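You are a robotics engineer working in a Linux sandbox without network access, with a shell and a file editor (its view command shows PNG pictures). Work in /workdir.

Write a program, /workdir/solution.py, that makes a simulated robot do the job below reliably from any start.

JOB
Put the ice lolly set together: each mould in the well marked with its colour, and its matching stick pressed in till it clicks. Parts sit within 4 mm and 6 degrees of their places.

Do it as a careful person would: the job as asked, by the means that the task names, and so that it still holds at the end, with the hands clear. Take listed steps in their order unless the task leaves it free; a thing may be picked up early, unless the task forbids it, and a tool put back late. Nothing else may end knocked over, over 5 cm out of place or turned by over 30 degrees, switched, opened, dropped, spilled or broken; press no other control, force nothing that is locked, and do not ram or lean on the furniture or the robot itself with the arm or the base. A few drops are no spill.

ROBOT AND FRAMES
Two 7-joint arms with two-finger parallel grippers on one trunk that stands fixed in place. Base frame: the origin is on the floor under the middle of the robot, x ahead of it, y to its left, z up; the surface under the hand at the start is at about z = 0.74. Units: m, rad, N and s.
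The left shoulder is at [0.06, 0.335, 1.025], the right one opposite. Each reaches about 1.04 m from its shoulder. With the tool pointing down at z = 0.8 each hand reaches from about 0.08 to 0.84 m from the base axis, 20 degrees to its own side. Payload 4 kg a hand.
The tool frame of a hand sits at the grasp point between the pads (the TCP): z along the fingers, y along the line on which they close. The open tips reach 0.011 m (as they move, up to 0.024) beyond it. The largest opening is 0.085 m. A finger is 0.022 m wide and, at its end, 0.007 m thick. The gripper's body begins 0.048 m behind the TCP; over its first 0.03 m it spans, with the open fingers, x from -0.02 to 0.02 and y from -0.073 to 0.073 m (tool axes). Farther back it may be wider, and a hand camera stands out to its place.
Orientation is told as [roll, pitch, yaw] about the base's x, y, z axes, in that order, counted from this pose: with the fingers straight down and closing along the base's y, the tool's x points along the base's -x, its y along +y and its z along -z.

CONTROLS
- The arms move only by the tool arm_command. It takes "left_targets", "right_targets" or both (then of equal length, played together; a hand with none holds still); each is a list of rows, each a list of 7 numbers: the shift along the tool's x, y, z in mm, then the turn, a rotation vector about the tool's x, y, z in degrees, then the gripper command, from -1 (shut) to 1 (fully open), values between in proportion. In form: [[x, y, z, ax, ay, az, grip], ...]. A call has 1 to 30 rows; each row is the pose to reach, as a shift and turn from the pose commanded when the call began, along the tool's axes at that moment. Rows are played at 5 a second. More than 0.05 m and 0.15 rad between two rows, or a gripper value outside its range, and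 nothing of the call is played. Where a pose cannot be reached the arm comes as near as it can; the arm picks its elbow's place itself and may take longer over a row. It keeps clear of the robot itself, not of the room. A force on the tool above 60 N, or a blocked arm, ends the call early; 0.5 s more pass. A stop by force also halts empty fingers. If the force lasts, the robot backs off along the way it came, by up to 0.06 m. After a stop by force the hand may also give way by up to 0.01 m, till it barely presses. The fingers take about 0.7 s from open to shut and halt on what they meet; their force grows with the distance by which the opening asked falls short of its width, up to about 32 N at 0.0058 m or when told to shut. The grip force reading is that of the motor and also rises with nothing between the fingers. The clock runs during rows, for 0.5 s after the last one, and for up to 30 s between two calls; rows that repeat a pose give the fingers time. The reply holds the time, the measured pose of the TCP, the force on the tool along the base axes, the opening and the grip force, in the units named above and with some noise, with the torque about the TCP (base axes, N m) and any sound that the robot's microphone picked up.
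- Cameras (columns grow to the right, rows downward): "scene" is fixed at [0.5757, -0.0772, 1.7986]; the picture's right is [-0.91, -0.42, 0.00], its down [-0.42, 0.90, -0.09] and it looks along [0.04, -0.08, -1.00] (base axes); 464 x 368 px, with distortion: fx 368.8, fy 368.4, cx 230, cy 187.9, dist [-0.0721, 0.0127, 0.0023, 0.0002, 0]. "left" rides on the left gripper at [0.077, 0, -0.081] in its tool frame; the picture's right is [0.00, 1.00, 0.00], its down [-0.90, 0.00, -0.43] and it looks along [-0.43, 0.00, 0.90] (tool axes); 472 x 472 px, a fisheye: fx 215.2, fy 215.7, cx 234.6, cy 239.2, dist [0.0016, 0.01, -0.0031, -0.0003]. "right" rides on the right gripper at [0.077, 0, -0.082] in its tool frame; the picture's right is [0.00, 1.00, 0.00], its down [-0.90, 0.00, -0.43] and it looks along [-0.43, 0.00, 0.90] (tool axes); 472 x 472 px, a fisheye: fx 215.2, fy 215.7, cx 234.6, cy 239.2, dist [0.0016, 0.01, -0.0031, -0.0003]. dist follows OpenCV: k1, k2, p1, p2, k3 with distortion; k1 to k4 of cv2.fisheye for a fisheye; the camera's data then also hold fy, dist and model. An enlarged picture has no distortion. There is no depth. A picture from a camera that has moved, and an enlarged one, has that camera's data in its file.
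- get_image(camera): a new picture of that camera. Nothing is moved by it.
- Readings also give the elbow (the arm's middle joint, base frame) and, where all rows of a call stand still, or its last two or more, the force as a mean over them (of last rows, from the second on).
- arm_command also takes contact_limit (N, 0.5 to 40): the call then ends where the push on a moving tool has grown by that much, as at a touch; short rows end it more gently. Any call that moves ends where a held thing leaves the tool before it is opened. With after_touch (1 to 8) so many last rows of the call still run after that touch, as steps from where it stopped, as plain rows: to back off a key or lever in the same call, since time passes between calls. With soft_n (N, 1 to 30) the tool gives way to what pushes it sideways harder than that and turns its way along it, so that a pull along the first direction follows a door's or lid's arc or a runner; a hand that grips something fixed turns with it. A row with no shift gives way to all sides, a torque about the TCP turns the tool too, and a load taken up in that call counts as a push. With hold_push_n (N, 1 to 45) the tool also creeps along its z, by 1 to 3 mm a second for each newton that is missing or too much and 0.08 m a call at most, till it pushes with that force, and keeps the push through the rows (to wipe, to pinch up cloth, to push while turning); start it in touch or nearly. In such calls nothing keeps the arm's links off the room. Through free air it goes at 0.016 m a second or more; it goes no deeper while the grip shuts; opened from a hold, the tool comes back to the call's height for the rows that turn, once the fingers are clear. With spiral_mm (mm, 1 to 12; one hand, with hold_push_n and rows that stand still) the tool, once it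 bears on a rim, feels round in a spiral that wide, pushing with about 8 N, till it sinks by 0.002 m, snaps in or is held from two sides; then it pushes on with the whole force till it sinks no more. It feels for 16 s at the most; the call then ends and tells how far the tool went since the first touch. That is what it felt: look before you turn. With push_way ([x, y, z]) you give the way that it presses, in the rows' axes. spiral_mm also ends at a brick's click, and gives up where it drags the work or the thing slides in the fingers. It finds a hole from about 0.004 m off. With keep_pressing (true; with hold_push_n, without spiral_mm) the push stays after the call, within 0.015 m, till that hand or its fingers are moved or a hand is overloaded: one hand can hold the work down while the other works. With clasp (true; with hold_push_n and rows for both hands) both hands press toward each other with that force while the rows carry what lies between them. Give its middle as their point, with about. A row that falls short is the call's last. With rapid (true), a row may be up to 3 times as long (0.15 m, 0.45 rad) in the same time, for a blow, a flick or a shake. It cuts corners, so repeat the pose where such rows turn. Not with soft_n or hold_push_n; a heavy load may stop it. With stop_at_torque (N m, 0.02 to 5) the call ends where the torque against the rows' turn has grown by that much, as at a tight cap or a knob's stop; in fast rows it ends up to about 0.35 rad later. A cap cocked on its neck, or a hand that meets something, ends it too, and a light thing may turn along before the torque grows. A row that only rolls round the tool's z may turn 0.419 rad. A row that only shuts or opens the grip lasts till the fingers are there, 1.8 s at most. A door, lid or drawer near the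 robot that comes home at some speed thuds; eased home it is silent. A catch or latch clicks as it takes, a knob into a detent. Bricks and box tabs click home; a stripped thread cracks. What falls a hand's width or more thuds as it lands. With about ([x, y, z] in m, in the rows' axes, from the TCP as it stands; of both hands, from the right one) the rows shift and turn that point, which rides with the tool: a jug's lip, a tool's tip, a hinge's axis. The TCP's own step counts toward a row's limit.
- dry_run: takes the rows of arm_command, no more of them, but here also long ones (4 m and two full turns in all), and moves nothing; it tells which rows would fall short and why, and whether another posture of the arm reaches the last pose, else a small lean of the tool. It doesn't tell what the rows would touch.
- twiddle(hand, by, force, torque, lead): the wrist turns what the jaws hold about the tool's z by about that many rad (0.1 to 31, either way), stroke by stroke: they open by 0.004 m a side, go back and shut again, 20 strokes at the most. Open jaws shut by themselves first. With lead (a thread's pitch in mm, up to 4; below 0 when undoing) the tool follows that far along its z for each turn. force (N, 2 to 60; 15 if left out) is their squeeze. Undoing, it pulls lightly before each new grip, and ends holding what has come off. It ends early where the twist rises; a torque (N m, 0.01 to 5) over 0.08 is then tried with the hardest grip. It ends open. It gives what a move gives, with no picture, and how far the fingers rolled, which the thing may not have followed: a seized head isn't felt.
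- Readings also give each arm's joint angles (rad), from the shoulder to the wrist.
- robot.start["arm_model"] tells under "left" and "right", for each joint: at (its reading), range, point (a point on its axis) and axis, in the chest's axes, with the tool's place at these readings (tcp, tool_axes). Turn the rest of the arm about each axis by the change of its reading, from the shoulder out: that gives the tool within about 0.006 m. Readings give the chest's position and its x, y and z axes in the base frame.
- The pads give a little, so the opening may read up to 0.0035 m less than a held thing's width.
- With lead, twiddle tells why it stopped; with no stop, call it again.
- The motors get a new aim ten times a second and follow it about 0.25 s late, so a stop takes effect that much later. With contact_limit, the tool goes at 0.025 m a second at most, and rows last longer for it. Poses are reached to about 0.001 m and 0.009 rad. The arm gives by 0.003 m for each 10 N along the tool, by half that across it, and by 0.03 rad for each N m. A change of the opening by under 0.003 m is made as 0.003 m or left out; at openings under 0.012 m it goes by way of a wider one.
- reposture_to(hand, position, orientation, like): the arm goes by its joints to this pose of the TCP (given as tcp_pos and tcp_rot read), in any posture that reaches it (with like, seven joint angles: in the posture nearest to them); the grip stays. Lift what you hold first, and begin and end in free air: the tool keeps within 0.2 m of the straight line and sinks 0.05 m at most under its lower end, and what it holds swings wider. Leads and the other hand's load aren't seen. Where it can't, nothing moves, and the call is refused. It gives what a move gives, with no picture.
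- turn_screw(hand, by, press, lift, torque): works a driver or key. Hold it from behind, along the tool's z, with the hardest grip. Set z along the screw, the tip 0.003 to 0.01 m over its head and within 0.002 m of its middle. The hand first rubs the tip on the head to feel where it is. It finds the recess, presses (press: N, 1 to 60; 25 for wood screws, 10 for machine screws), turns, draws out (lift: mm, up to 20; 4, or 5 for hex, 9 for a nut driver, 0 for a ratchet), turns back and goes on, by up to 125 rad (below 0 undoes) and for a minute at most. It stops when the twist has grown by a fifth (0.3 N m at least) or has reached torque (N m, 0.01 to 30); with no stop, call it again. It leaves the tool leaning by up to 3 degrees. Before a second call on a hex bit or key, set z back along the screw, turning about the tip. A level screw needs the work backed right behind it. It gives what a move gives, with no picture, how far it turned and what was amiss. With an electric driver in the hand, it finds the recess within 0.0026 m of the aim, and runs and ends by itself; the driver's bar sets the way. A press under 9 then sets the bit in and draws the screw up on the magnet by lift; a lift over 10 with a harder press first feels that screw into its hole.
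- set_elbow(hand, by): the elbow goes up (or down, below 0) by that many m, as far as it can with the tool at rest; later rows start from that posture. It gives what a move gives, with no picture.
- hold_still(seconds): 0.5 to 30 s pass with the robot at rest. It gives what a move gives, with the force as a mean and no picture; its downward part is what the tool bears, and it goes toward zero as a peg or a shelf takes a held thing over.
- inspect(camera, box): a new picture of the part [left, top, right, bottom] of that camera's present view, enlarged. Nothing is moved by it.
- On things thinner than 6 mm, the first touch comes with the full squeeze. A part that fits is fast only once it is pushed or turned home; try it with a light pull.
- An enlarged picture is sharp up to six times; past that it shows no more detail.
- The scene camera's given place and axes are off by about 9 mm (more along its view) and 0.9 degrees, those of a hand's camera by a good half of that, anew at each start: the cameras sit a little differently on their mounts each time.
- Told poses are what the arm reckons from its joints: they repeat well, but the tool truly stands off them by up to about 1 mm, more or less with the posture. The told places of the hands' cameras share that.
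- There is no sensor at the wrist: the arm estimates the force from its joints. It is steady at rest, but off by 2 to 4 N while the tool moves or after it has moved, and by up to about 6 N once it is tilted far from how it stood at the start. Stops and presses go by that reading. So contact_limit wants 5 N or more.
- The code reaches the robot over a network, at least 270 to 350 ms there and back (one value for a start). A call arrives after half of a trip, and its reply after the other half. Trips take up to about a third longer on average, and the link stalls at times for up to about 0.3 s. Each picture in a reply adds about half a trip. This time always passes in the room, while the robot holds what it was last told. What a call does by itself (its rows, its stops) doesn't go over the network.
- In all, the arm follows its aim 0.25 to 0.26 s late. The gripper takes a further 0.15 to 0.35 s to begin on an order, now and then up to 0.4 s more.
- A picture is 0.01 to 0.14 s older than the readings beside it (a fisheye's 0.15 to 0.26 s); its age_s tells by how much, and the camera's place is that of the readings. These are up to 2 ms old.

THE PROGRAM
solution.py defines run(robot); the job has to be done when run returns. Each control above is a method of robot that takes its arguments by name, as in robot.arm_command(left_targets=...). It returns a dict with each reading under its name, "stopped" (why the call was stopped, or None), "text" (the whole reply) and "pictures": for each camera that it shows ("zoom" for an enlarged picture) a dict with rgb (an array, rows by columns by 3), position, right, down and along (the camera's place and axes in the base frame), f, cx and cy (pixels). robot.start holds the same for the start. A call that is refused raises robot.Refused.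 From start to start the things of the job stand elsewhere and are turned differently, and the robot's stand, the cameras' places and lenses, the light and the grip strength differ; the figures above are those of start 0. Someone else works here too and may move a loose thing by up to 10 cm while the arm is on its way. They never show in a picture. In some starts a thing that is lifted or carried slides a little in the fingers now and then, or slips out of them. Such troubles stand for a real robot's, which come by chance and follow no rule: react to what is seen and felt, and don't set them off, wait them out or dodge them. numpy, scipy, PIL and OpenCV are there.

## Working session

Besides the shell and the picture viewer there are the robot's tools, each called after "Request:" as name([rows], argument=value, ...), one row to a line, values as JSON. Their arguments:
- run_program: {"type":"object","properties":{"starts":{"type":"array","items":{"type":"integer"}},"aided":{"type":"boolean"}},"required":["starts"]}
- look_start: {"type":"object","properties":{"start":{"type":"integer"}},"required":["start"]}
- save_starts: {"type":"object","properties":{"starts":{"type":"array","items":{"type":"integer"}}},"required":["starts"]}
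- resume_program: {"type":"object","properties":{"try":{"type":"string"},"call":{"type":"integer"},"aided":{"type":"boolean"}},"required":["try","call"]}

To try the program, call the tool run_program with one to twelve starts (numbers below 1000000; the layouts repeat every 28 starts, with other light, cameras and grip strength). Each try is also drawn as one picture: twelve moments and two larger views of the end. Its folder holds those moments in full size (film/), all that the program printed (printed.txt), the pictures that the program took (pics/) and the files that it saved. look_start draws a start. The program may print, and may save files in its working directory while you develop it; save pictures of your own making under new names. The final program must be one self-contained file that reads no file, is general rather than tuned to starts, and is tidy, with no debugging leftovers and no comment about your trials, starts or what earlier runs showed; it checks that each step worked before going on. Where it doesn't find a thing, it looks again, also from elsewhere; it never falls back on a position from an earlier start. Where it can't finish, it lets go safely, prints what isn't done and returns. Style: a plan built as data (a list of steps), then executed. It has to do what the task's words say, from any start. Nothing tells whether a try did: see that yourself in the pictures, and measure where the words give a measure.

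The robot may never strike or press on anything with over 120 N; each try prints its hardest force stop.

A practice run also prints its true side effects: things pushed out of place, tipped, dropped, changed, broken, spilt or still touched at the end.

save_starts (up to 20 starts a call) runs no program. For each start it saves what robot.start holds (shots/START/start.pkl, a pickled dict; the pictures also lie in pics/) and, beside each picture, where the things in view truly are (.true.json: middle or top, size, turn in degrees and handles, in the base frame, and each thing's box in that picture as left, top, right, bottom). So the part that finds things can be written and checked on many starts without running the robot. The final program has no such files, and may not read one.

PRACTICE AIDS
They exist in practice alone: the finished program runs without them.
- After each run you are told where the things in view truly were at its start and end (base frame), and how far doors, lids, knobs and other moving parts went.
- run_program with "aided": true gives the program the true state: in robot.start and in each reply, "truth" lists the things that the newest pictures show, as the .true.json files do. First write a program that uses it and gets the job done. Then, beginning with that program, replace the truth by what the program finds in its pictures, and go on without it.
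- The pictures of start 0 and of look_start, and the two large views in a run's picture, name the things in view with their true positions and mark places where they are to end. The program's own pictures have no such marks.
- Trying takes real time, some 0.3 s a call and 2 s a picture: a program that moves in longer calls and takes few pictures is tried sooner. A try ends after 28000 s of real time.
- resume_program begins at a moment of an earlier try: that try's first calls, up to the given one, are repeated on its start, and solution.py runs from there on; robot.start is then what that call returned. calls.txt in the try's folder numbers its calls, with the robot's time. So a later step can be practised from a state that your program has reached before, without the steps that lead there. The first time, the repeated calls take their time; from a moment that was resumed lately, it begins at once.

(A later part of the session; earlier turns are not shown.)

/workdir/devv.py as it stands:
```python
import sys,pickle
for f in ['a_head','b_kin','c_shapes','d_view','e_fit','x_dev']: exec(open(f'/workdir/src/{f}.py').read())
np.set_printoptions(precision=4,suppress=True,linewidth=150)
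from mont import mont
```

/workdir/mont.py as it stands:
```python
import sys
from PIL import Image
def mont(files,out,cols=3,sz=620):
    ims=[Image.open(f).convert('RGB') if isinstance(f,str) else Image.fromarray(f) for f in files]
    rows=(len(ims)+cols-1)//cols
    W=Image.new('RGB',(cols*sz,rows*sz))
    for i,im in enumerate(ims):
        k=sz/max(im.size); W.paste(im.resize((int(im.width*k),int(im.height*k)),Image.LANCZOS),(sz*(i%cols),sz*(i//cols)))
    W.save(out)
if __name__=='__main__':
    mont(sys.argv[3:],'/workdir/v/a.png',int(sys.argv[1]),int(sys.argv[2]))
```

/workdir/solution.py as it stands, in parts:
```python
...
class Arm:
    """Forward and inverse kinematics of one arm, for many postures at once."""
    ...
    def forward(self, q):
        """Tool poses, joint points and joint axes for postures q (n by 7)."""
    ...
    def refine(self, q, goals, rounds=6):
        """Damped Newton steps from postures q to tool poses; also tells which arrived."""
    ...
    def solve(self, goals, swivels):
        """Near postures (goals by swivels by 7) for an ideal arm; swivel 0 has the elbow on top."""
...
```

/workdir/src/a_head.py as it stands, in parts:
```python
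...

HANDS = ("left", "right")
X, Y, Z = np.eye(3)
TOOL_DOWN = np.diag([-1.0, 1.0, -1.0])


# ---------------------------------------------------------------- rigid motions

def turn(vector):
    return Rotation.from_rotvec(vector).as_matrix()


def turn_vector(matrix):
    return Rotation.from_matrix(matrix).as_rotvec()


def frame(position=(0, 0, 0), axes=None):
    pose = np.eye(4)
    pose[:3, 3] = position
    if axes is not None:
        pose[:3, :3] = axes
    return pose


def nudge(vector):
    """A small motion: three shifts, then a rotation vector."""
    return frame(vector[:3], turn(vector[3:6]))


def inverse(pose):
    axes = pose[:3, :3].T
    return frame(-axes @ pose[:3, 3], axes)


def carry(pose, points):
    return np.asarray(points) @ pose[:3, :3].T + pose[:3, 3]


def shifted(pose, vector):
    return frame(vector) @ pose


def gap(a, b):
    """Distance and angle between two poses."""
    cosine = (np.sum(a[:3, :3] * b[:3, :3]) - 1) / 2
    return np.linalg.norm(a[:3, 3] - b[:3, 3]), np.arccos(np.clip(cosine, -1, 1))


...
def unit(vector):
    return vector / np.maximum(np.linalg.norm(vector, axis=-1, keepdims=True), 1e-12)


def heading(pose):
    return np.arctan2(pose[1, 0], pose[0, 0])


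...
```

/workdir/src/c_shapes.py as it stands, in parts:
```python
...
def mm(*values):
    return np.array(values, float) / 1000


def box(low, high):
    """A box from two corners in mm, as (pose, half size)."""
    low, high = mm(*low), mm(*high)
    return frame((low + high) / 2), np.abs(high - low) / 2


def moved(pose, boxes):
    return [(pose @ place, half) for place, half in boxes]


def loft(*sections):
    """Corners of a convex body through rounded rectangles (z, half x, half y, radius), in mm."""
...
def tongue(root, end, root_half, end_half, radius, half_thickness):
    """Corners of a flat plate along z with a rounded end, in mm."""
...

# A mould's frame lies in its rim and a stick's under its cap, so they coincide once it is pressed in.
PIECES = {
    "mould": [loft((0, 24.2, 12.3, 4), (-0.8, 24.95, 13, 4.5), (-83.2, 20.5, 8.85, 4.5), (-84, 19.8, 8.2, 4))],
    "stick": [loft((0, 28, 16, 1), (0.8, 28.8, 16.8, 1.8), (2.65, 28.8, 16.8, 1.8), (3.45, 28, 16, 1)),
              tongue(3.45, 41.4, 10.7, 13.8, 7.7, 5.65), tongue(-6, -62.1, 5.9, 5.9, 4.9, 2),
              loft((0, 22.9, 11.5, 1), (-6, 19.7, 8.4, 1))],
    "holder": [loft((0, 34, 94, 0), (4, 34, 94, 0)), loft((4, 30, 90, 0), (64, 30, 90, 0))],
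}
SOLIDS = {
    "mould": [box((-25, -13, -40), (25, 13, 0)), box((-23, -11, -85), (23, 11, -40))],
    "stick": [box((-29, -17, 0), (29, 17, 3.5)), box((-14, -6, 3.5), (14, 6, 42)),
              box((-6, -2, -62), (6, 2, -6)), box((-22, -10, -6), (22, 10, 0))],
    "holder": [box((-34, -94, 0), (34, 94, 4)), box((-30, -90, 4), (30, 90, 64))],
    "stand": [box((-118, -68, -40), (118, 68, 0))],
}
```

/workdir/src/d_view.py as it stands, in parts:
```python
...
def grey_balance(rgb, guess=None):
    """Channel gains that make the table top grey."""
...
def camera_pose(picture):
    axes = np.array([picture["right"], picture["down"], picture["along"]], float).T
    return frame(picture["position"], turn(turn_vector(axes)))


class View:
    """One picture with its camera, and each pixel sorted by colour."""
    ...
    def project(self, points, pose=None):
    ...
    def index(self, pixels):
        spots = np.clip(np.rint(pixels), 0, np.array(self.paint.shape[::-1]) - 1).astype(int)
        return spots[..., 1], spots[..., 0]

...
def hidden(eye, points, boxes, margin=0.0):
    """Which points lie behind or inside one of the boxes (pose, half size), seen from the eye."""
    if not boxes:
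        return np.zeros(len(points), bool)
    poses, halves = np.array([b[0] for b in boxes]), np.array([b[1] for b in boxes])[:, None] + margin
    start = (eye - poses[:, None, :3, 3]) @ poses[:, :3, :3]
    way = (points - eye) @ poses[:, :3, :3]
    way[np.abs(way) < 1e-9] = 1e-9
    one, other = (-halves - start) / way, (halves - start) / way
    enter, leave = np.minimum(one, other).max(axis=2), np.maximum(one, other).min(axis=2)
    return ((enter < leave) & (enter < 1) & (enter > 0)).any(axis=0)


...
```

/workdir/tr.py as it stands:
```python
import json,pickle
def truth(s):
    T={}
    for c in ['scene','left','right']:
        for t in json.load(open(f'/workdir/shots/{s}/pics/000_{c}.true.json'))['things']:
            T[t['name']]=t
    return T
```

```bash
cd /workdir && python3 mont.py 3 500 shots/0/pics/000_right.png shots/0/pics/000_left.png shots/11/pics/000_scene.png runs/004_start0/pics/002_right.png runs/004_start0/pics/003_zoom.png runs/004_start0/pics/028_right.png; ls runs/009_start0/pics runs/009_start0/film; python3 - <<'E'
import pickle
L=pickle.load(open('/workdir/runs/009_start0/log.pkl','rb'))
for l in L: print(l[0],l[1],l[2],list(l[4]['pictures'].values())[0]['rgb'].shape)
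print(L[0][4]['text'])
print({k:v for k,v in L[0][4]['pictures']['zoom'].items() if k!='rgb'})
E
```

```text
runs/009_start0/film:
00_0s.png
01_11s.png
02_18s.png
03_29s.png
04_41s.png
05_51s.png
06_57s.png
07_76s.png
08_92s.png
09_103s.png
10_109s.png
11_116s.png

runs/009_start0/pics:
000_left.json
000_left.png
000_right.json
000_right.png
000_scene.json
000_scene.png
005_zoom.json
005_zoom.png
010_zoom.json
010_zoom.png
014_zoom.json
014_zoom.png
055_right.json
055_right.png
059_zoom.json
059_zoom.png
064_zoom.json
064_zoom.png
069_zoom.json
069_zoom.png
070_zoom.json
070_zoom.png
073_zoom.json
073_zoom.png
075_right.json
075_right.png
086_zoom.json
086_zoom.png
090_right.json
090_right.png
 right [140.90565178 122.34311113 328.77111536 310.2085747 ] (472, 472, 3)
held right [118.49919793 159.47623357 350.70080207 391.67783771] (472, 472, 3)
held right [118.49919793 159.47623357 350.70080207 391.67783771] (472, 472, 3)
 right None (472, 472, 3)
 right [158.51275354 120.26888754 313.28829567 275.04442968] (472, 472, 3)
held right [124.6356597  109.61867113 344.5643403  329.54735172] (472, 472, 3)
held right [124.6356597  109.61867113 344.5643403  329.54735172] (472, 472, 3)
held right [152.21820029  39.61337993 316.17283967 203.56801931] (472, 472, 3)
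held right [150, 130, 320, 340] (472, 472, 3)
 right None (472, 472, 3)
held right [150, 130, 320, 340] (472, 472, 3)
done right None (472, 472, 3)
2.10 times; it has an f, cx and cy of its own
{'position': array([0.4071, 0.1183, 0.9184]), 'right': array([-0.1901,  0.9817,  0.0055]), 'down': array([0.616 , 0.115 , 0.7793]), 'along': array([ 0.7644,  0.1515, -0.6266]), 'f': 451.5, 'cx': 237.6, 'cy': 300.4, 'age_s': 0.249}
```

View /workdir/v/a.png

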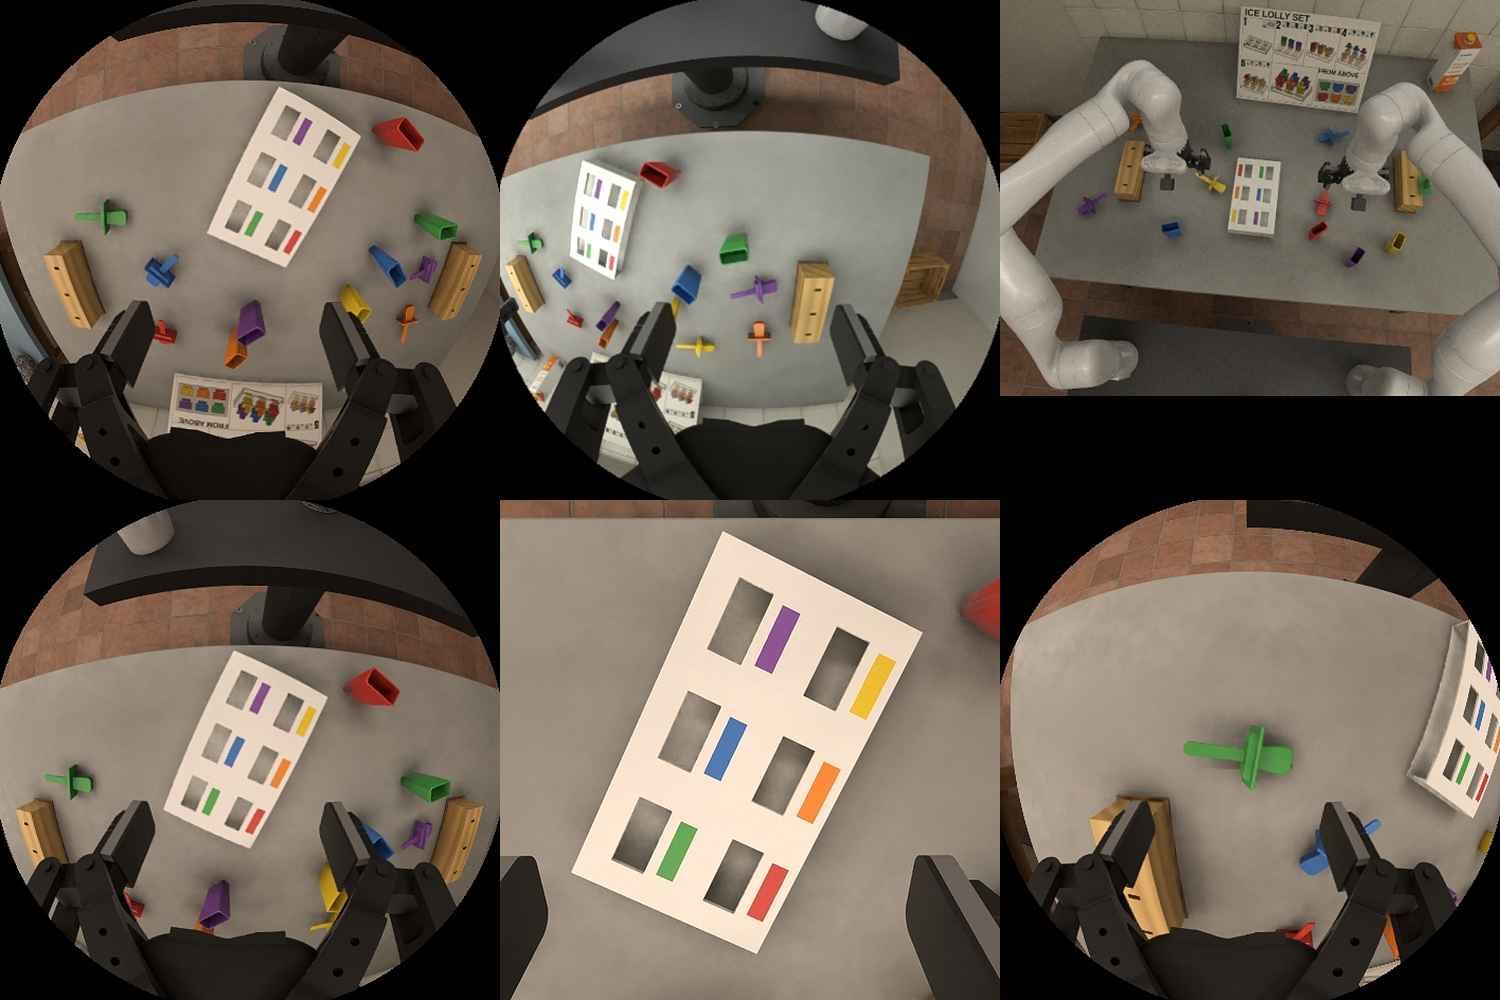

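```bash
cd /workdir && df -h . | tail -1 && cat m2.py | head -70 && cat runs/009_start0/calls.txt | head -12 | cut -c1-220 && python3 - <<'E'
import pickle,numpy as np
from tr import truth
np.set_printoptions(precision=2,suppress=True,linewidth=170)
s=pickle.load(open('shots/0/start.pkl','rb')); print(s['arm_model']['right']['range'])
P=[]
for i in range(28):
    s=pickle.load(open(f'shots/{i}/start.pkl','rb')); P.append(np.r_[s['left_tcp_pos'],s['right_tcp_pos'],s['left_tcp_rot'],s['chest position']])
    t=truth(i)['lolly stand']; print(i,t['centre'][:2],t['yaw'],end=' | ')
print(); print(np.min(P,0)); print(np.max(P,0))
E
```

```text
/dev/vda        252G  1.6G   80G   2% /
exec(open('devv.py').read())
L=pickle.load(open('runs/004_start0/log.pkl','rb'))
tint=grey_balance(L[0][4]['pictures']['right']['rgb'])
V={}
for tag,h,box,last,o in L:
    p=list(o['pictures'].values())[0]
    v=View(p,h,tint); V.setdefault((tag,box is not None),[]).append(v)
cols={'green':(-1,0),'blue':(0,0),'purple':(1,0),'red':(-1,1),'orange':(0,1),'yellow':(1,1)}
def lab(c,g): 
    i,j=cols[c]; return np.array([[i*g[0]+a*g[2]/2,0.011-j*g[1]+b*g[3]/2,0] for a,b in [(-1,-1),(1,-1),(1,1),(-1,1)]])
S0=frame([0.467,-0.156,0.78],turn(Z*np.radians(154)))
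for zoom in (True,False):
  views=V['stand',zoom]; n=len(views)
  x=np.r_[np.zeros(12),0.075,0.066,0.040,0.012,np.zeros(6*n)]
  for it,reach in enumerate([25,20,10,5,3,3]):
    obs=[]
    for k,v in enumerate(views):
        S=S0@nudge(x[6:12]); v.pose=v.told@nudge(x[16+6*k:22+6*k])@nudge(x[:6])
        for c in cols:
            P,O=outline([carry(S,lab(c,x[12:16]))],v.pose[:3,3],0.003)
            f,N,E=find_edges(v,c,P,O,reach*(1 if zoom else 0.6))
            l=lab(c,x[12:16]); u=(carry(inverse(S),P[f])-l.mean(0))[:,:2]/x[14:16]
            obs.append((k,c,u,N[f],E[f]))
    def res(x):
        S=S0@nudge(x[6:12]); r=[]
        for k,c,u,N,E in obs:
            v=views[k]; P=carry(S,lab(c,x[12:16]).mean(0)+np.c_[u*x[14:16],0*u[:,0]])
            r.append(np.sum(N*(v.project(P,v.told@nudge(x[16+6*k:22+6*k])@nudge(x[:6]))-E),1))
        return np.r_[np.concatenate(r),(x[12:14]-[.075,.066])*1e6,x[9:11]/0.001,(x[16:].reshape(-1,6)/[.0005,.0005,.0005,.001,.001,.001]).ravel()*(1 if it>1 else 10)]
    s=least_squares(res,x,loss='soft_l1',x_scale=1e-3,max_nfev=15); x=s.x
  print('rms',np.std(s.fun),'mount',x[:6],'stand',(S0@nudge(x[6:12]))[:3,3],x[9:12],'geo',x[12:16]); print(x[16:].reshape(-1,6)*1000)
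  if zoom:
    pickle.dump(x,open('m2.pkl','wb'))
    S=S0@nudge(x[6:12]); ims=[]
    for v in [views[0],views[3]]:
        g=np.stack(np.meshgrid(np.arange(-130,130.01,.1),np.arange(80,-80.01,-.1)),-1)/1000
        P=carry(S,np.concatenate([g,0*g[...,:1]],-1)); uv=v.project(P).astype(np.float32)
        im=cv2.remap(v.rgb,uv[...,0],uv[...,1],cv2.INTER_CUBIC).mean(2)
        from scipy.signal import find_peaks
        for nm,pr,ax in [('x',im[400:500].mean(0),np.arange(-130,130.01,.1)),('y',im[:,1200:1400].mean(1),np.arange(80,-80.01,-.1))]:
            d=np.abs(np.gradient(cv2.GaussianBlur(pr[None],(0,0),2)[0])); print(nm,ax[find_peaks(d,height=d.max()*.25,distance=20)[0]].round(1))
1 2.1 s arm_command
2 5.7 s reposture_to
3 7.3 s arm_command
4 7.5 s inspect
5 9.1 s arm_command
6 11.2 s arm_command
7 12.8 s arm_command
8 13.1 s inspect
9 18.2 s reposture_to
10 19.6 s arm_command
11 19.9 s inspect
12 21.2 s arm_command
[[-3.05433, 3.05433], [-2.19911, 2.19911], [-3.05433, 3.05433], [0.03491, 2.53073], [-3.05433, 3.05433], [-2.04204, 2.04204], [-3.05433, 3.05433]]
0 [0.467, -0.156] 154.0 | 1 [0.543, -0.151] -89.0 | 2 [0.675, 0.011] 13.0 | 3 [0.724, -0.343] -4.0 | 4 [0.713, -0.163] -175.0 | 5 [0.607, -0.112] -99.0 | 6 [0.695, -0.128] 87.0 | 7 [0.598, -0.138] -89.0 | 8 [0.559, -0.091] -89.0 | 9 [0.552, -0.268] -21.0 | 10 [0.571, -0.177] -90.0 | 11 [0.561, 0.006] 179.0 | 12 [0.623, -0.201] -81.0 | 13 [0.466, -0.371] -110.0 | 14 [0.669, -0.172] -76.0 | 15 [0.773, -0.038] 82.0 | 16 [0.423, -0.18] -23.0 | 17 [0.469, -0.095] -169.0 | 18 [0.604, -0.254] -137.0 | 19 [0.423, -0.109] -120.0 | 20 [0.562, -0.228] -2.0 | 21 [0.666, -0.167] 29.0 | 22 [0.606, -0.125] 94.0 | 23 [0.498, -0.217] 164.0 | 24 [0.665, -0.087] -157.0 | 25 [0.595, -0.09] -84.0 | 26 [0.705, -0.087] -34.0 | 27 [0.654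, -0.067] -11.0 | 
[ 0.38 -0.06  1.    0.4  -0.59  1.   -0.   -0.   -0.   -0.   -0.    1.02]
[ 0.54  0.31  1.1   0.52 -0.15  1.1   0.    0.    0.    0.    0.    1.02]
```

```bash
cd /workdir
python3 - <<'E'
import re
p='/workdir/src/a_head.py'
s=open(p).read()
s=s.replace('''HANDS = ("left", "right")
X, Y, Z = np.eye(3)
TOOL_DOWN = np.diag([-1.0, 1.0, -1.0])
''','''HANDS = ("left", "right")
COLOURS = ("purple", "blue", "green", "yellow", "orange", "red")
X, Y, Z = np.eye(3)
TOOL_DOWN = np.diag([-1.0, 1.0, -1.0])
TABLE = 0.74
OPEN = 0.085


class Setback(Exception):
    """Something did not go as planned; what is safe to do next is up to the caller."""
''')
s=s.replace('''def nudge(vector):''','''def level(x, y, yaw, z=TABLE):
    return frame((x, y, z), turn(yaw * Z))


def nudge(vector):''')
open(p,'w').write(s)

p='/workdir/src/c_shapes.py'
s=open(p).read()
s=s[:s.index("# A mould's frame lies")]
s+='''# A mould's frame lies in its rim and a stick's under its cap, so they coincide once it is pressed in.
# The frames of the stand, a holder and the leaflet lie on the table.
PIECES = {
    "mould": [loft((0, 24.2, 12.3, 4), (-0.8, 24.95, 13, 4.5), (-83.2, 20.5, 8.85, 4.5), (-84, 19.8, 8.2, 4))],
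    "stick": [loft((0, 28, 16, 1), (0.8, 28.8, 16.8, 1.8), (2.65, 28.8, 16.8, 1.8), (3.45, 28, 16, 1)),
              tongue(3.45, 41.4, 10.7, 13.8, 7.7, 5.65), tongue(-6, -62.1, 5.9, 5.9, 4.9, 2),
              loft((0, 22.9, 11.5, 1), (-6, 19.7, 8.4, 1))],
    "holder": [loft((0, 34, 94, 0), (4, 34, 94, 0)), loft((4, 30, 90, 0), (64, 30, 90, 0))],
}
SHEET = frame(axes=turn(np.radians(62) * X))
SOLIDS = {
    "mould": [box((-25, -13, -40), (25, 13, 0)), box((-23, -11, -85), (23, 11, -40))],
    "stick": [box((-29, -17, 0), (29, 17, 3.5)), box((-14, -6, 3.5), (14, 6, 42)),
              box((-6, -2, -62), (6, 2, -6)), box((-22, -10, -6), (22, 10, 0))],
    "holder": [box((-34, -94, 0), (34, 94, 4)), box((-30, -90, 4), (30, 90, 64))],
    "stand": [box((-118, -68, 0), (118, 68, 40))],
    "leaflet": moved(SHEET, [box((-230, -10, -120), (230, 320, 15))]),
}
WELLS = np.array([mm(x, y, 40) for y in (36, -30) for x in (-75, 0, 75)])
LABELS = WELLS - mm(0, 25, 0)
LABEL = loft((0, 20, 6, 0))
SEAT_HEIGHT = 0.049
PATCHES = carry(SHEET, [mm(x, y, 0) for y in (68, 30) for x in (92, 135, 179)])
HALF_TURN = frame(axes=turn(np.pi * Z))

# How a part can lie on the table; it is put down again only in the first of these ways.
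RESTS = {
    "mould": [frame(mm(0, 0, 85)), frame(mm(0, 40, 13), turn(np.radians(-87.2) * X)),
              frame(mm(40, 0, 25), turn(np.radians(87) * Y)), frame(axes=turn(np.pi * X))],
    "stick": [frame(mm(0, 0, 17.3), turn(np.radians(106.1) * X)),
              frame(mm(0, 0, 16.5), turn(np.radians(76.5) * X))],
}

TABLE_TOP = box((190, -1000, 640), (1250, 700, 740))
ROOM = [box((-100, -460, 600), (180, 460, 750)), box((-130, -60, 750), (-10, 60, 1900)),
        box((0, 275, 750), (120, 395, 950)), box((0, -395, 750), (120, -275, 950)),
        box((950, -1000, 740), (1250, 700, 1600))]
ANYTHING = box((220, -900, 740), (950, 600, 875))


def tip_reach(width):
    """How far the fingertips stand beyond the TCP at an opening."""
    return np.sqrt(0.0571 ** 2 - (width / 2 - 0.0049) ** 2) - 0.0325


def finger_boxes(width, closed=None):
    """The fingers at an opening, or all that they sweep on their way to the closed one."""
    closed = width if closed is None else closed
    outer, inner, tip = 500 * width, 500 * closed, 1000 * tip_reach(closed)
    return [box((x, side * near, tip - high), (-x, side * (outer + far), tip - low))
            for side in (1, -1)
            for x, near, far, high, low in ((11, inner, 7.5, 38, 0), (11, inner + 7, 16, 42, 10),
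                                            (20, inner + 4, 31, 64, 36))]


def hand_boxes(width, closed=None):
    links = max(68, 500 * width + 34)
    return finger_boxes(width, closed) + [
        box((-23, -links, -92), (23, links, -32)), box((-43, -48, -165), (43, 48, -83)),
        box((55, -19, -125), (101, 19, -70)), box((30, -52, -183), (81, 52, -132)),
        box((-67, -25, -145), (-38, 25, -95)), box((-48, -48, -310), (48, 48, -165))]


def stacked(boxes):
    return np.array([pose for pose, _ in boxes]), np.array([half for _, half in boxes])


def box_distance(points, boxes):
    """Distances from points (any shape by 3) to each of the boxes."""
    poses, halves = stacked(boxes)
    offsets = np.einsum("bi,bij->bj", poses[:, :3, 3], poses[:, :3, :3])
    local = (points @ np.hstack(poses[:, :3, :3])).reshape(*points.shape[:-1], -1, 3) - offsets
    return np.linalg.norm(np.maximum(np.abs(local) - halves, 0), axis=-1)


def clearance(poses, boxes, obstacles, enough=0.03):
    """For each pose, the least gap between the boxes carried there and the obstacles, up to enough."""
    places, halves = stacked(boxes)
    fixed, sizes = stacked(obstacles)
    moving = np.reshape(poses, (-1, 1, 4, 4)) @ places
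    near = box_distance(moving[..., :3, 3], obstacles) < np.linalg.norm(halves, axis=1)[:, None] + enough
    i, j, k = np.nonzero(near)
    one, other = moving[i, j, :3, :3], fixed[k, :3, :3]
    rows, other_rows = one.transpose(0, 2, 1), other.transpose(0, 2, 1)
    crossed = np.cross(rows[:, :, None], other_rows[:, None] + 1e-6).reshape(-1, 9, 3)
    axes = unit(np.concatenate([rows, other_rows, crossed], axis=1))
    apart = (np.abs(axes @ (moving[i, j, :3, 3:] - fixed[k, :3, 3:]))
             - np.abs(axes @ one) @ halves[j, :, None] - np.abs(axes @ other) @ sizes[k, :, None])
    gaps = np.full(len(moving), float(enough))
    np.minimum.at(gaps, i, apart.max(axis=(1, 2)))
    return gaps.reshape(np.shape(poses)[:-2])


'''
open(p,'w').write(s)

p='/workdir/src/d_view.py'
s=open(p).read()
s=s.replace('''    poses, halves = np.array([b[0] for b in boxes]), np.array([b[1] for b in boxes])[:, None] + margin
''','''    poses, halves = stacked(boxes)
    halves = halves[:, None] + margin
''')
open(p,'w').write(s)
E
cat > src/f_body.py <<'E'
# ---------------------------------------------------------------- the robot

@dataclass(eq=False)
class Thing:
    kind: str
    colour: str = ""
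    pose: np.ndarray = None
    seated: bool = False

    def __str__(self):
        return f"{self.colour} {self.kind}".strip()

    def boxes(self):
        return moved(self.pose, SOLIDS[self.kind])

    def pieces(self):
        return [carry(self.pose, piece) for piece in PIECES[self.kind]]

    def middle(self):
        return np.mean([pose[:3, 3] for pose, _ in self.boxes()], axis=0)


@dataclass
class Load:
    """A part in a hand: the tool's pose in the part's frame, and the part's width between the pads."""
    hand: str
    part: Thing
    grasp: np.ndarray
    width: float


class Body:
    """The robot's controls in terms of poses, with its newest readings."""

    def __init__(self, robot):
        self.robot = robot
        self.readings = dict(robot.start)
        chest = np.array(robot.start["chest position"])
        self.arms = {hand: Arm(robot.start["arm_model"][hand], chest) for hand in HANDS}
        pictures = robot.start["pictures"]
        self.tints = {camera: grey_balance(picture["rgb"]) for camera, picture in pictures.items()}
        self.mounts = {camera: np.eye(4) for camera in pictures}
        self.lenses = {hand: View(pictures[hand], hand, self.tints[hand]) for hand in HANDS}
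        self.cameras = {hand: inverse(self.pose(hand)) @ self.lenses[hand].told for hand in HANDS}
        self.openings = dict.fromkeys(HANDS, OPEN)
        self.load = None
        self.sounds = []

    def pose(self, hand):
        axes = Rotation.from_euler("xyz", self.readings[f"{hand}_tcp_rot"]).as_matrix() @ TOOL_DOWN
        return frame(self.readings[f"{hand}_tcp_pos"], axes)

    def posture(self, hand):
        return np.array(self.readings[f"{hand}_joint angles"])

    def width(self, hand):
        return max(self.readings[f"{hand}_width"], 0.0)

    def holds(self, hand):
        return self.load is not None and self.load.hand == hand

    def boxes(self, hand):
        """The hand and what it holds, in the tool's frame."""
        held = moved(inverse(self.load.grasp), SOLIDS[self.load.part.kind]) if self.holds(hand) else []
        return hand_boxes(self.width(hand)) + held

    def note(self, reply):
        """Takes in a reply; a held part that has left the fingers is a setback."""
        self.readings.update(reply)
        self.sounds.append(str(reply.get("heard", "")))
        if self.load is not None and self.width(self.load.hand) < 0.3 * self.load.width:
            part, self.load = self.load.part, None
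            raise Setback(f"the {part} slipped out of the fingers")
        return reply

    def play(self, hand, rows, **stops):
        grip = 2 * self.openings[hand] / OPEN - 1
        targets = [[float(value) for value in (*(1000 * row[:3]), *np.degrees(row[3:]), grip)] for row in rows]
        try:
            return self.note(self.robot.arm_command(**{f"{hand}_targets": targets}, **stops))
        except self.robot.Refused as refusal:
            raise Setback(f"a move was refused: {refusal}") from refusal

    def slide(self, hand, goal, pace=0.025, **stops):
        """Moves the tool straight to a pose; tells whether it came there without a stop."""
        way = inverse(self.pose(hand)) @ goal
        way = np.r_[way[:3, 3], turn_vector(way[:3, :3])]
        needed = max(np.linalg.norm(way[:3]) / pace, np.linalg.norm(way[3:]) / 0.1)
        count = int(np.clip(np.ceil(needed), 1, 29))
        rows = [way * min(i / count, 1) for i in range(1, count + 2)]
        return not self.play(hand, rows, **stops)["stopped"]

    def go(self, hand, goal, **options):
        if not self.slide(hand, goal, **options):
            raise Setback(f"the {hand} hand was stopped: {self.readings['stopped']}")
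        if gap(self.pose(hand), goal)[0] > 0.008:
            raise Setback(f"the {hand} hand fell short of its aim")

    def grip(self, hand, width):
        if abs(width - self.openings[hand]) > 0.001:
            self.openings[hand] = width
            self.play(hand, [np.zeros(6)])

    def swing(self, hand, posture):
        """Goes by the joints to a posture; tells whether the robot agreed to."""
        goal = self.arms[hand].forward(posture)[0][0]
        angles = Rotation.from_matrix(goal[:3, :3] @ TOOL_DOWN).as_euler("xyz")
        try:
            reply = self.robot.reposture_to(hand=hand, position=goal[:3, 3].tolist(),
                                            orientation=angles.tolist(), like=posture.tolist())
        except self.robot.Refused:
            return False
        if self.note(reply)["stopped"]:
            raise Setback(f"the {hand} arm was stopped: {reply['stopped']}")
        return True

    def look(self, hand, points=None):
        """A picture from a hand's camera: all of it, or enlarged round some points."""
        if points is None:
            reply, name = self.robot.get_image(camera=hand), hand
        else:
            lens = self.lenses[hand]
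            pixels = lens.project(points, self.pose(hand) @ self.cameras[hand] @ self.mounts[hand])
            low, high = pixels.min(axis=0), pixels.max(axis=0)
            size = np.array(lens.paint.shape[::-1]) - 1
            half = np.clip((high - low).max() / 2 + 18, 45, 150)
            middle = np.clip((low + high) / 2, half, size - half)
            corners = [int(value) for value in (*(middle - half), *(middle + half))]
            reply, name = self.robot.inspect(camera=hand, box=corners), "zoom"
        self.note(reply)
        view = View(reply["pictures"][name], hand, self.tints[hand], self.mounts[hand])
        view.tool = view.told @ inverse(self.cameras[hand])
        view.blinds = moved(view.tool, finger_boxes(self.width(hand)) + [box((-20, -66, -92), (20, 66, -46))])
        return view


E
cat > src/g_pilot.py <<'E'
# ---------------------------------------------------------------- moving about

SWIVELS = np.linspace(-1.4, 1.4, 15)
SIDE = {"left": 1, "right": -1}
SIGHT = turn(-0.25 * Y) @ Z


def leaning(position, yaw, lean):
    """A tool pose that points down and by lean ahead, turned by yaw."""
    return frame(position, turn(yaw * Z) @ turn(-lean * Y) @ TOOL_DOWN)


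def link_points(joints):
    """Points along the upper arm and the forearm, from the joints' points."""
    shoulder, elbow, wrist = (joints[..., None, i, :] for i in (1, 3, 5))
    shares = np.linspace(0, 1, 5)[:, None]
    return np.concatenate([shoulder + shares[2:] * (elbow - shoulder), elbow + shares[1:] * (wrist - elbow)], axis=-2)


class Pilot:
    """Finds postures and ways for an arm, and takes it along them; the other arm waits aside."""

    def __init__(self, body, scene):
        self.body, self.scene = body, scene
        self.parked = set()

    def postures(self, hand, paths):
        """For tool paths (n by m poses): the cost of the best way to hold the arm, and its m postures."""
        arm, count = self.body.arms[hand], paths.shape[:2]
        q = arm.solve(paths.reshape(-1, 4, 4), SWIVELS).reshape(*count, len(SWIVELS), 7)
        slack = np.minimum(q - arm.low, arm.high - q)
        bend, wrist = q[..., 3].min(axis=1), np.abs(q[..., 5]).min(axis=1)
        slack = np.delete(slack, 3, axis=-1).min(axis=(1, 3))
        folded = arm.high[3] - q[..., 3].max(axis=1)
        jerk = np.abs(q - q[:, :1]).max(axis=(1, 3))
        cost = (0.4 * np.abs(SWIVELS - 0.4 * SIDE[hand]) + 6 * np.maximum(0, 0.45 - slack)
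                + 4 * np.maximum(0, 0.7 - bend) + 4 * np.maximum(0, 0.3 - folded)
                + 3 * np.maximum(0, 0.5 - wrist) + np.maximum(0, jerk - 0.5))
        cost[(slack < 0.12) | (bend < 0.22) | (folded < 0.04) | (wrist < 0.15) | (jerk > 1.3)] = np.inf
        usable = np.isfinite(cost)
        if usable.any():
            links = link_points(arm.forward(q[:, 0][usable])[1])
            cost[usable] += np.where(box_distance(links, [TABLE_TOP, *ROOM, ANYTHING]).min(axis=(1, 2)) < 0.055,
                                     np.inf, 0)
        best = cost.argmin(axis=1)
        return cost.min(axis=1), q[np.arange(count[0]), :, best]

    def raised(self, hand, posture, height):
        arm = self.body.arms[hand]
        for _ in range(int(np.ceil(height / 0.04))):
            higher, arrived = arm.refine(posture, shifted(arm.forward(posture)[0][0], 0.04 * Z))
            if not arrived[0] or arm.slack(higher[0]) < 0.06 or higher[0, 3] < 0.2:
                break
            posture = higher[0]
        return posture

    def is_free(self, hand, start, end, obstacles):
        """Whether the joints can turn evenly between two postures with everything kept well clear."""
        q = np.linspace(start, end, int(np.abs(end - start).max() / 0.04) + 2)
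        tools, joints, _ = self.body.arms[hand].forward(q)
        return (clearance(tools, self.body.boxes(hand), obstacles).min() > 0.022
                and box_distance(link_points(joints), obstacles).min() > 0.055)

    def swing(self, hand, posture, splits=3):
        """Turns the joints to a posture, in halves where the robot finds the way too wide."""
        start = self.body.posture(hand)
        if np.abs(posture - start).max() < 0.02 or self.body.swing(hand, posture):
            return
        if splits == 0:
            raise Setback(f"the {hand} arm found no way")
        self.swing(hand, (start + posture) / 2, splits - 1)
        self.swing(hand, posture, splits - 1)

    def travel(self, hand, goal, posture=None):
        """Takes the tool to a pose: straight up as far as needed, over by the joints, and straight down."""
        body, arm = self.body, self.body.arms[hand]
        if posture is None:
            cost, postures = self.postures(hand, goal[None, None])
            if not np.isfinite(cost[0]):
                raise Setback(f"a pose is out of the {hand} arm's reach")
            posture = postures[0, 0]
        self.parked.discard(hand)
        start, end = body.posture(hand), arm.refine(posture, goal)[0][0]
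        obstacles = self.scene.obstacles(without=body.load.part if body.holds(hand) else None)
        middle = self.postures(hand, leaning((0.5, 0.2 * SIDE[hand], 1.08), 0, 0.3)[None, None])[1][0, 0]
        lifts = sorted(itertools.product((0, 0.04, 0.08, 0.12, 0.2), repeat=2), key=sum)
        for detour, (rise, fall) in itertools.product(([], [middle]), lifts):
            way = [self.raised(hand, start, rise), *detour, self.raised(hand, end, fall)]
            if all(self.is_free(hand, a, b, obstacles) for a, b in zip(way, way[1:])):
                break
        else:
            raise Setback(f"there is no free way for the {hand} arm")
        if rise:
            body.go(hand, arm.forward(way[0])[0][0])
        for stop in way[1:]:
            self.swing(hand, stop)
        body.go(hand, goal)

    def park(self, hand):
        if hand not in self.parked:
            self.travel(hand, leaning((0.33, 0.62 * SIDE[hand], 1.08), 0.3 * SIDE[hand], 0.1))
            self.parked.add(hand)

    def make_room_for(self, hand):
        self.park(HANDS[1 - HANDS.index(hand)])

    def viewpoints(self, hand, target, count):
        """Tool poses from which a hand's camera sees a point, as unlike each other as the arm can make them."""
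        eye = self.body.cameras[hand][:3, 3]
        grid = np.array(list(itertools.product(np.arange(-np.pi, np.pi, np.pi / 8), (-0.2, 0.05, 0.35, 0.6),
                                               (0.22, 0.27, 0.33, 0.42))))
        poses = np.array([leaning(target, yaw, lean) @ frame(-eye - distance * SIGHT) for yaw, lean, distance in grid])
        cost, q = self.postures(hand, poses[:, None])
        cost += 6 * grid[:, 2] + 0.1 * np.abs(q[:, 0] - self.body.posture(hand)).max(axis=1)
        cost[clearance(poses, self.body.boxes(hand), [ANYTHING, *self.scene.obstacles()]) < 0.025] = np.inf
        sights, sides = poses[:, :3, :3] @ SIGHT, poses[:, :3, 1]
        novelty, chosen = 2 - 2 * np.linalg.norm(sights + Z, axis=1), []
        while len(chosen) < count and np.isfinite(cost).any():
            best = np.argmin(cost - novelty)
            cost[best] = np.inf
            apart = 4 * np.linalg.norm(sights - sights[best], axis=1) + np.linalg.norm(sides - sides[best], axis=1)
            novelty = np.minimum(novelty, apart) if chosen else np.minimum(apart, 3)
            chosen.append(best)
        return list(poses[chosen])


E
cat > src/x_rec.py <<'E'
import pickle, time, traceback
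class Recorder:
    """dev only: logs calls and replies (without pixels) for offline replay"""
    def __init__(s, robot):
        s._r=robot; s.Refused=robot.Refused; s.start=robot.start; s._log=[('start',{},s._strip(robot.start))]
    def _strip(s,o):
        o=dict(o); o['pictures']={k:{**p,'rgb':cv2.imencode('.png',p['rgb'])[1]} for k,p in o.get('pictures',{}).items()}; return o
    def __getattr__(s,name):
        f=getattr(s._r,name)
        def call(**kw):
            try: o=f(**kw)
            except s.Refused as e:
                s._log.append((name,kw,('refused',str(e)))); raise
            s._log.append((name,kw,s._strip(o))); return o
        return call
    def _save(s): pickle.dump(s._log,open('rec.pkl','wb'))
_run=run
def run(robot):
    rec=Recorder(robot); t0=time.process_time()
    try: _run(rec)
    except Exception: traceback.print_exc(file=__import__('sys').stdout)
    finally:
        rec._save(); print('calls',len(rec._log),'cpu %.0f'%(time.process_time()-t0))
E
cat > rp.py <<'E'
import pickle,glob,cv2,numpy as np,warnings
np.set_printoptions(precision=4,suppress=True,linewidth=170)
def source(files=None):
    return ''.join(open(f).read() for f in files or sorted(glob.glob('/workdir/src/[a-w]_*.py')))
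def load(run):
    d=glob.glob(f'/workdir/runs/{int(run):03d}_*')[0]
    L=pickle.load(open(d+'/rec.pkl','rb'))
    for n,kw,o in L:
        if isinstance(o,dict):
            for p in o['pictures'].values(): p['rgb']=cv2.imdecode(p['rgb'],cv2.IMREAD_UNCHANGED)
    return L
class End(BaseException): pass
class Replay:
    class Refused(Exception): pass
    def __init__(s,run,loose=False):
        s.L=load(run); s.start=s.L[0][2]; s.i=0; s.loose=loose
    def __getattr__(s,name):
        def call(**kw):
            s.i+=1
            if s.i>=len(s.L): raise End('log over')
            n,k,o=s.L[s.i]
            if n!=name: raise End(f'diverged at {s.i}: {name} vs {n}')
            if isinstance(o,tuple): raise s.Refused(o[1])
            return o
        return call
E
cat > t1.py <<'E'
import sys,pickle
from rp import *
exec(source())
from tr import truth
class R:
    def __init__(s,i): s.start=pickle.load(open(f'shots/{i}/start.pkl','rb'))
class Sc:
    def obstacles(s,without=None): return [TABLE_TOP,*ROOM,ANYTHING]
b=Body(R(0)); p=Pilot(b,Sc())
print(b.cameras)
for h in HANDS:
  for y in {'left':(0.02,0.32),'right':(-0.26,-0.58)}[h]:
    for x,l in ((0.42,0.05),(0.68,0.3)):
        c,q=p.postures(h,leaning((x,y,1.0),0,l)[None,None]); print(h,x,y,c,q[0,0])
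  c,q=p.postures(h,leaning((0.33, 0.62 * SIDE[h], 1.08), 0.3 * SIDE[h], 0.1)[None,None]); print(c,q[0,0])
import time
for i in (0,3,13,15):
  for h in HANDS:
    t0=time.time(); c=np.r_[truth(i)['lolly stand']['centre'][:2],0.78]; V=p.viewpoints(h,c,4)
    print(i,h,'%.2f'%(time.time()-t0),[(np.round((v@b.cameras[h])[:3,3]-c,2).tolist(),round(np.degrees(heading(v@frame(axes=TOOL_DOWN))))) for v in V])
E
python3 t1.py
```

```text
{'left': array([[ 0.0012, -0.9022, -0.4313,  0.0771],
       [ 1.    ,  0.0016, -0.0006,  0.0003],
       [ 0.0012, -0.4313,  0.9022, -0.081 ],
       [ 0.    ,  0.    ,  0.    ,  1.    ]]), 'right': array([[ 0.001 , -0.9024, -0.431 ,  0.0761],
       [ 1.    ,  0.0015, -0.0009,  0.0003],
       [ 0.0014, -0.431 ,  0.9024, -0.0818],
       [ 0.    ,  0.    ,  0.    ,  1.    ]])}
left 0.42 0.02 [0.] [ 0.2584  0.5014 -0.7643  1.4833  0.3982  1.2741  2.0726]
left 0.68 0.02 [0.] [ 0.3535  0.8345 -0.5018  0.8415  0.5679  1.3107  2.3905]
left 0.42 0.32 [0.08] [-1.0089  0.453  -1.4746  1.8623  0.5044  1.2265  2.5249]
left 0.68 0.32 [0.16] [-0.5104  0.7853 -1.1265  1.275   0.8569  1.2307  2.5688]
[0.16] [-0.8531  0.1334  0.      1.6093 -0.0542  1.314  -2.577 ]
right 0.42 -0.26 [0.] [-0.719   0.3297 -1.2126  1.8406  0.3619  1.1598  2.5313]
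right 0.68 -0.26 [0.08] [-0.3057  0.7086 -0.8847  1.2529  0.6993  1.1607  2.5621]
right 0.42 -0.58 [0.16] [-0.6171  0.3146 -0.      1.6329 -0.0316  1.1534 -2.5123]
right 0.68 -0.58 [0.24] [-0.3059  0.7147  0.2784  1.0274 -0.3507  1.1681 -2.5493]
[0.16] [-0.8527  0.1333 -0.      1.6094 -0.0541  1.3141 -2.5773]
0 left 0.03 [([-0.01, -0.01, 0.27], 45), ([-0.11, 0.11, 0.22], -45), ([0.07, 0.0, 0.21], -180), ([-0.2, 0.0, 0.18], 0)]
0 right 0.03 [([-0.01, 0.01, 0.27], -22), ([0.06, 0.02, 0.21], -158), ([-0.14, -0.06, 0.22], 22), ([0.02, -0.06, 0.21], 113)]
3 left 0.01 [([-0.18, 0.18, 0.22], -45), ([-0.23, 0.09, 0.22], -22), ([-0.09, 0.23, 0.22], -68), ([-0.29, 0.12, 0.28], -22)]
3 right 0.02 [([0.01, 0.01, 0.27], -112), ([-0.14, 0.06, 0.22], -22), ([0.02, -0.06, 0.21], 113), ([-0.08, 0.19, 0.18], -68)]
13 left 0.01 [([-0.11, 0.11, 0.22], -45), ([-0.0, 0.2, 0.18], -90), ([-0.19, 0.08, 0.18], -22), ([-0.08, 0.19, 0.18], -68)]
13 right 0.03 [([-0.01, 0.01, 0.27], -45), ([0.07, 0.0, 0.21], -180), ([0.0, -0.07, 0.21], 90), ([0.0, 0.15, 0.22], -90)]
15 left 0.01 [([-0.14, 0.06, 0.22], -22), ([-0.19, -0.08, 0.18], 22), ([-0.08, 0.19, 0.18], -68), ([-0.2, 0.0, 0.18], 0)]
15 right 0.01 [([0.01, 0.01, 0.27], -158), ([-0.2, 0.0, 0.18], 0), ([-0.08, -0.19, 0.18], 67), ([-0.19, 0.08, 0.18], -22)]
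```

```bash
cd /workdir && cat > t2.py <<'E'
from rp import *
exec(source())
class R:
    def __init__(s,i): s.start=pickle.load(open(f'shots/{i}/start.pkl','rb'))
A=[]
for i in range(28):
    b=Body(R(i)); A.append([np.r_[b.cameras[h][:3,3]*1000,b.cameras[h][:3,2]*1000,b.cameras[h][0,0]*1000] for h in HANDS])
print(np.mean(A,0)); print(np.std(A,0))
L=pickle.load(open('runs/009_start0/log.pkl','rb'))
print(L[3][4].keys(), L[0][4].keys())
L=pickle.load(open('runs/004_start0/log.pkl','rb'))
for l in L[:10]:
    r=l[3]; h=l[1]; T=frame(r[h+'_tcp_pos'],Rotation.from_euler('xyz',r[h+'_tcp_rot']).as_matrix()@TOOL_DOWN); print((inverse(T)@camera_pose(list(l[4]['pictures'].values())[0]))[:3,3]*1000, r[h+'_tcp_rot'])
E
python3 t2.py
```

```text
[[  76.8377   -0.0573  -80.9113 -430.4529    0.2891  902.6119    0.1906]
 [  76.8528   -0.1166  -81.5035 -430.3913    0.2028  902.6412    0.0608]]
[[0.2536 0.3    0.1835 0.8176 1.0669 0.3899 1.1596]
 [0.6157 0.6863 0.1821 0.8816 1.0941 0.4204 1.0392]]
dict_keys(['stopped', 'text', 'taken', 'truth', 'pictures']) dict_keys(['stopped', 'text', '2.10 times; it has an f, cx and cy of its own', 'truth', 'pictures'])
[ 76.3857  -0.2163 -81.4652] [0.001, 0.3, -0.002]
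[ 76.4153  -0.2162 -81.5608] [0.001, 0.3, -0.002]
[ 75.8035   0.1308 -81.1177] [-0.002, -0.302, 0.002]
[ 75.8035   0.1308 -81.1177] [-0.002, -0.302, 0.002]
[ 76.8503   0.4168 -81.5991] [0.003, 0.0, -1.204]
[ 76.757    0.3813 -81.6992] [0.003, 0.0, -1.204]
[ 76.8278   0.6004 -81.6807] [0.002, 0.503, -1.801]
[ 76.9131   0.5775 -81.6339] [0.002, 0.503, -1.801]
[ 77.5238   0.1874 -81.7549] [0.0, -0.197, -2.601]
[ 77.4202   0.136  -81.8362] [0.0, -0.197, -2.601]
```

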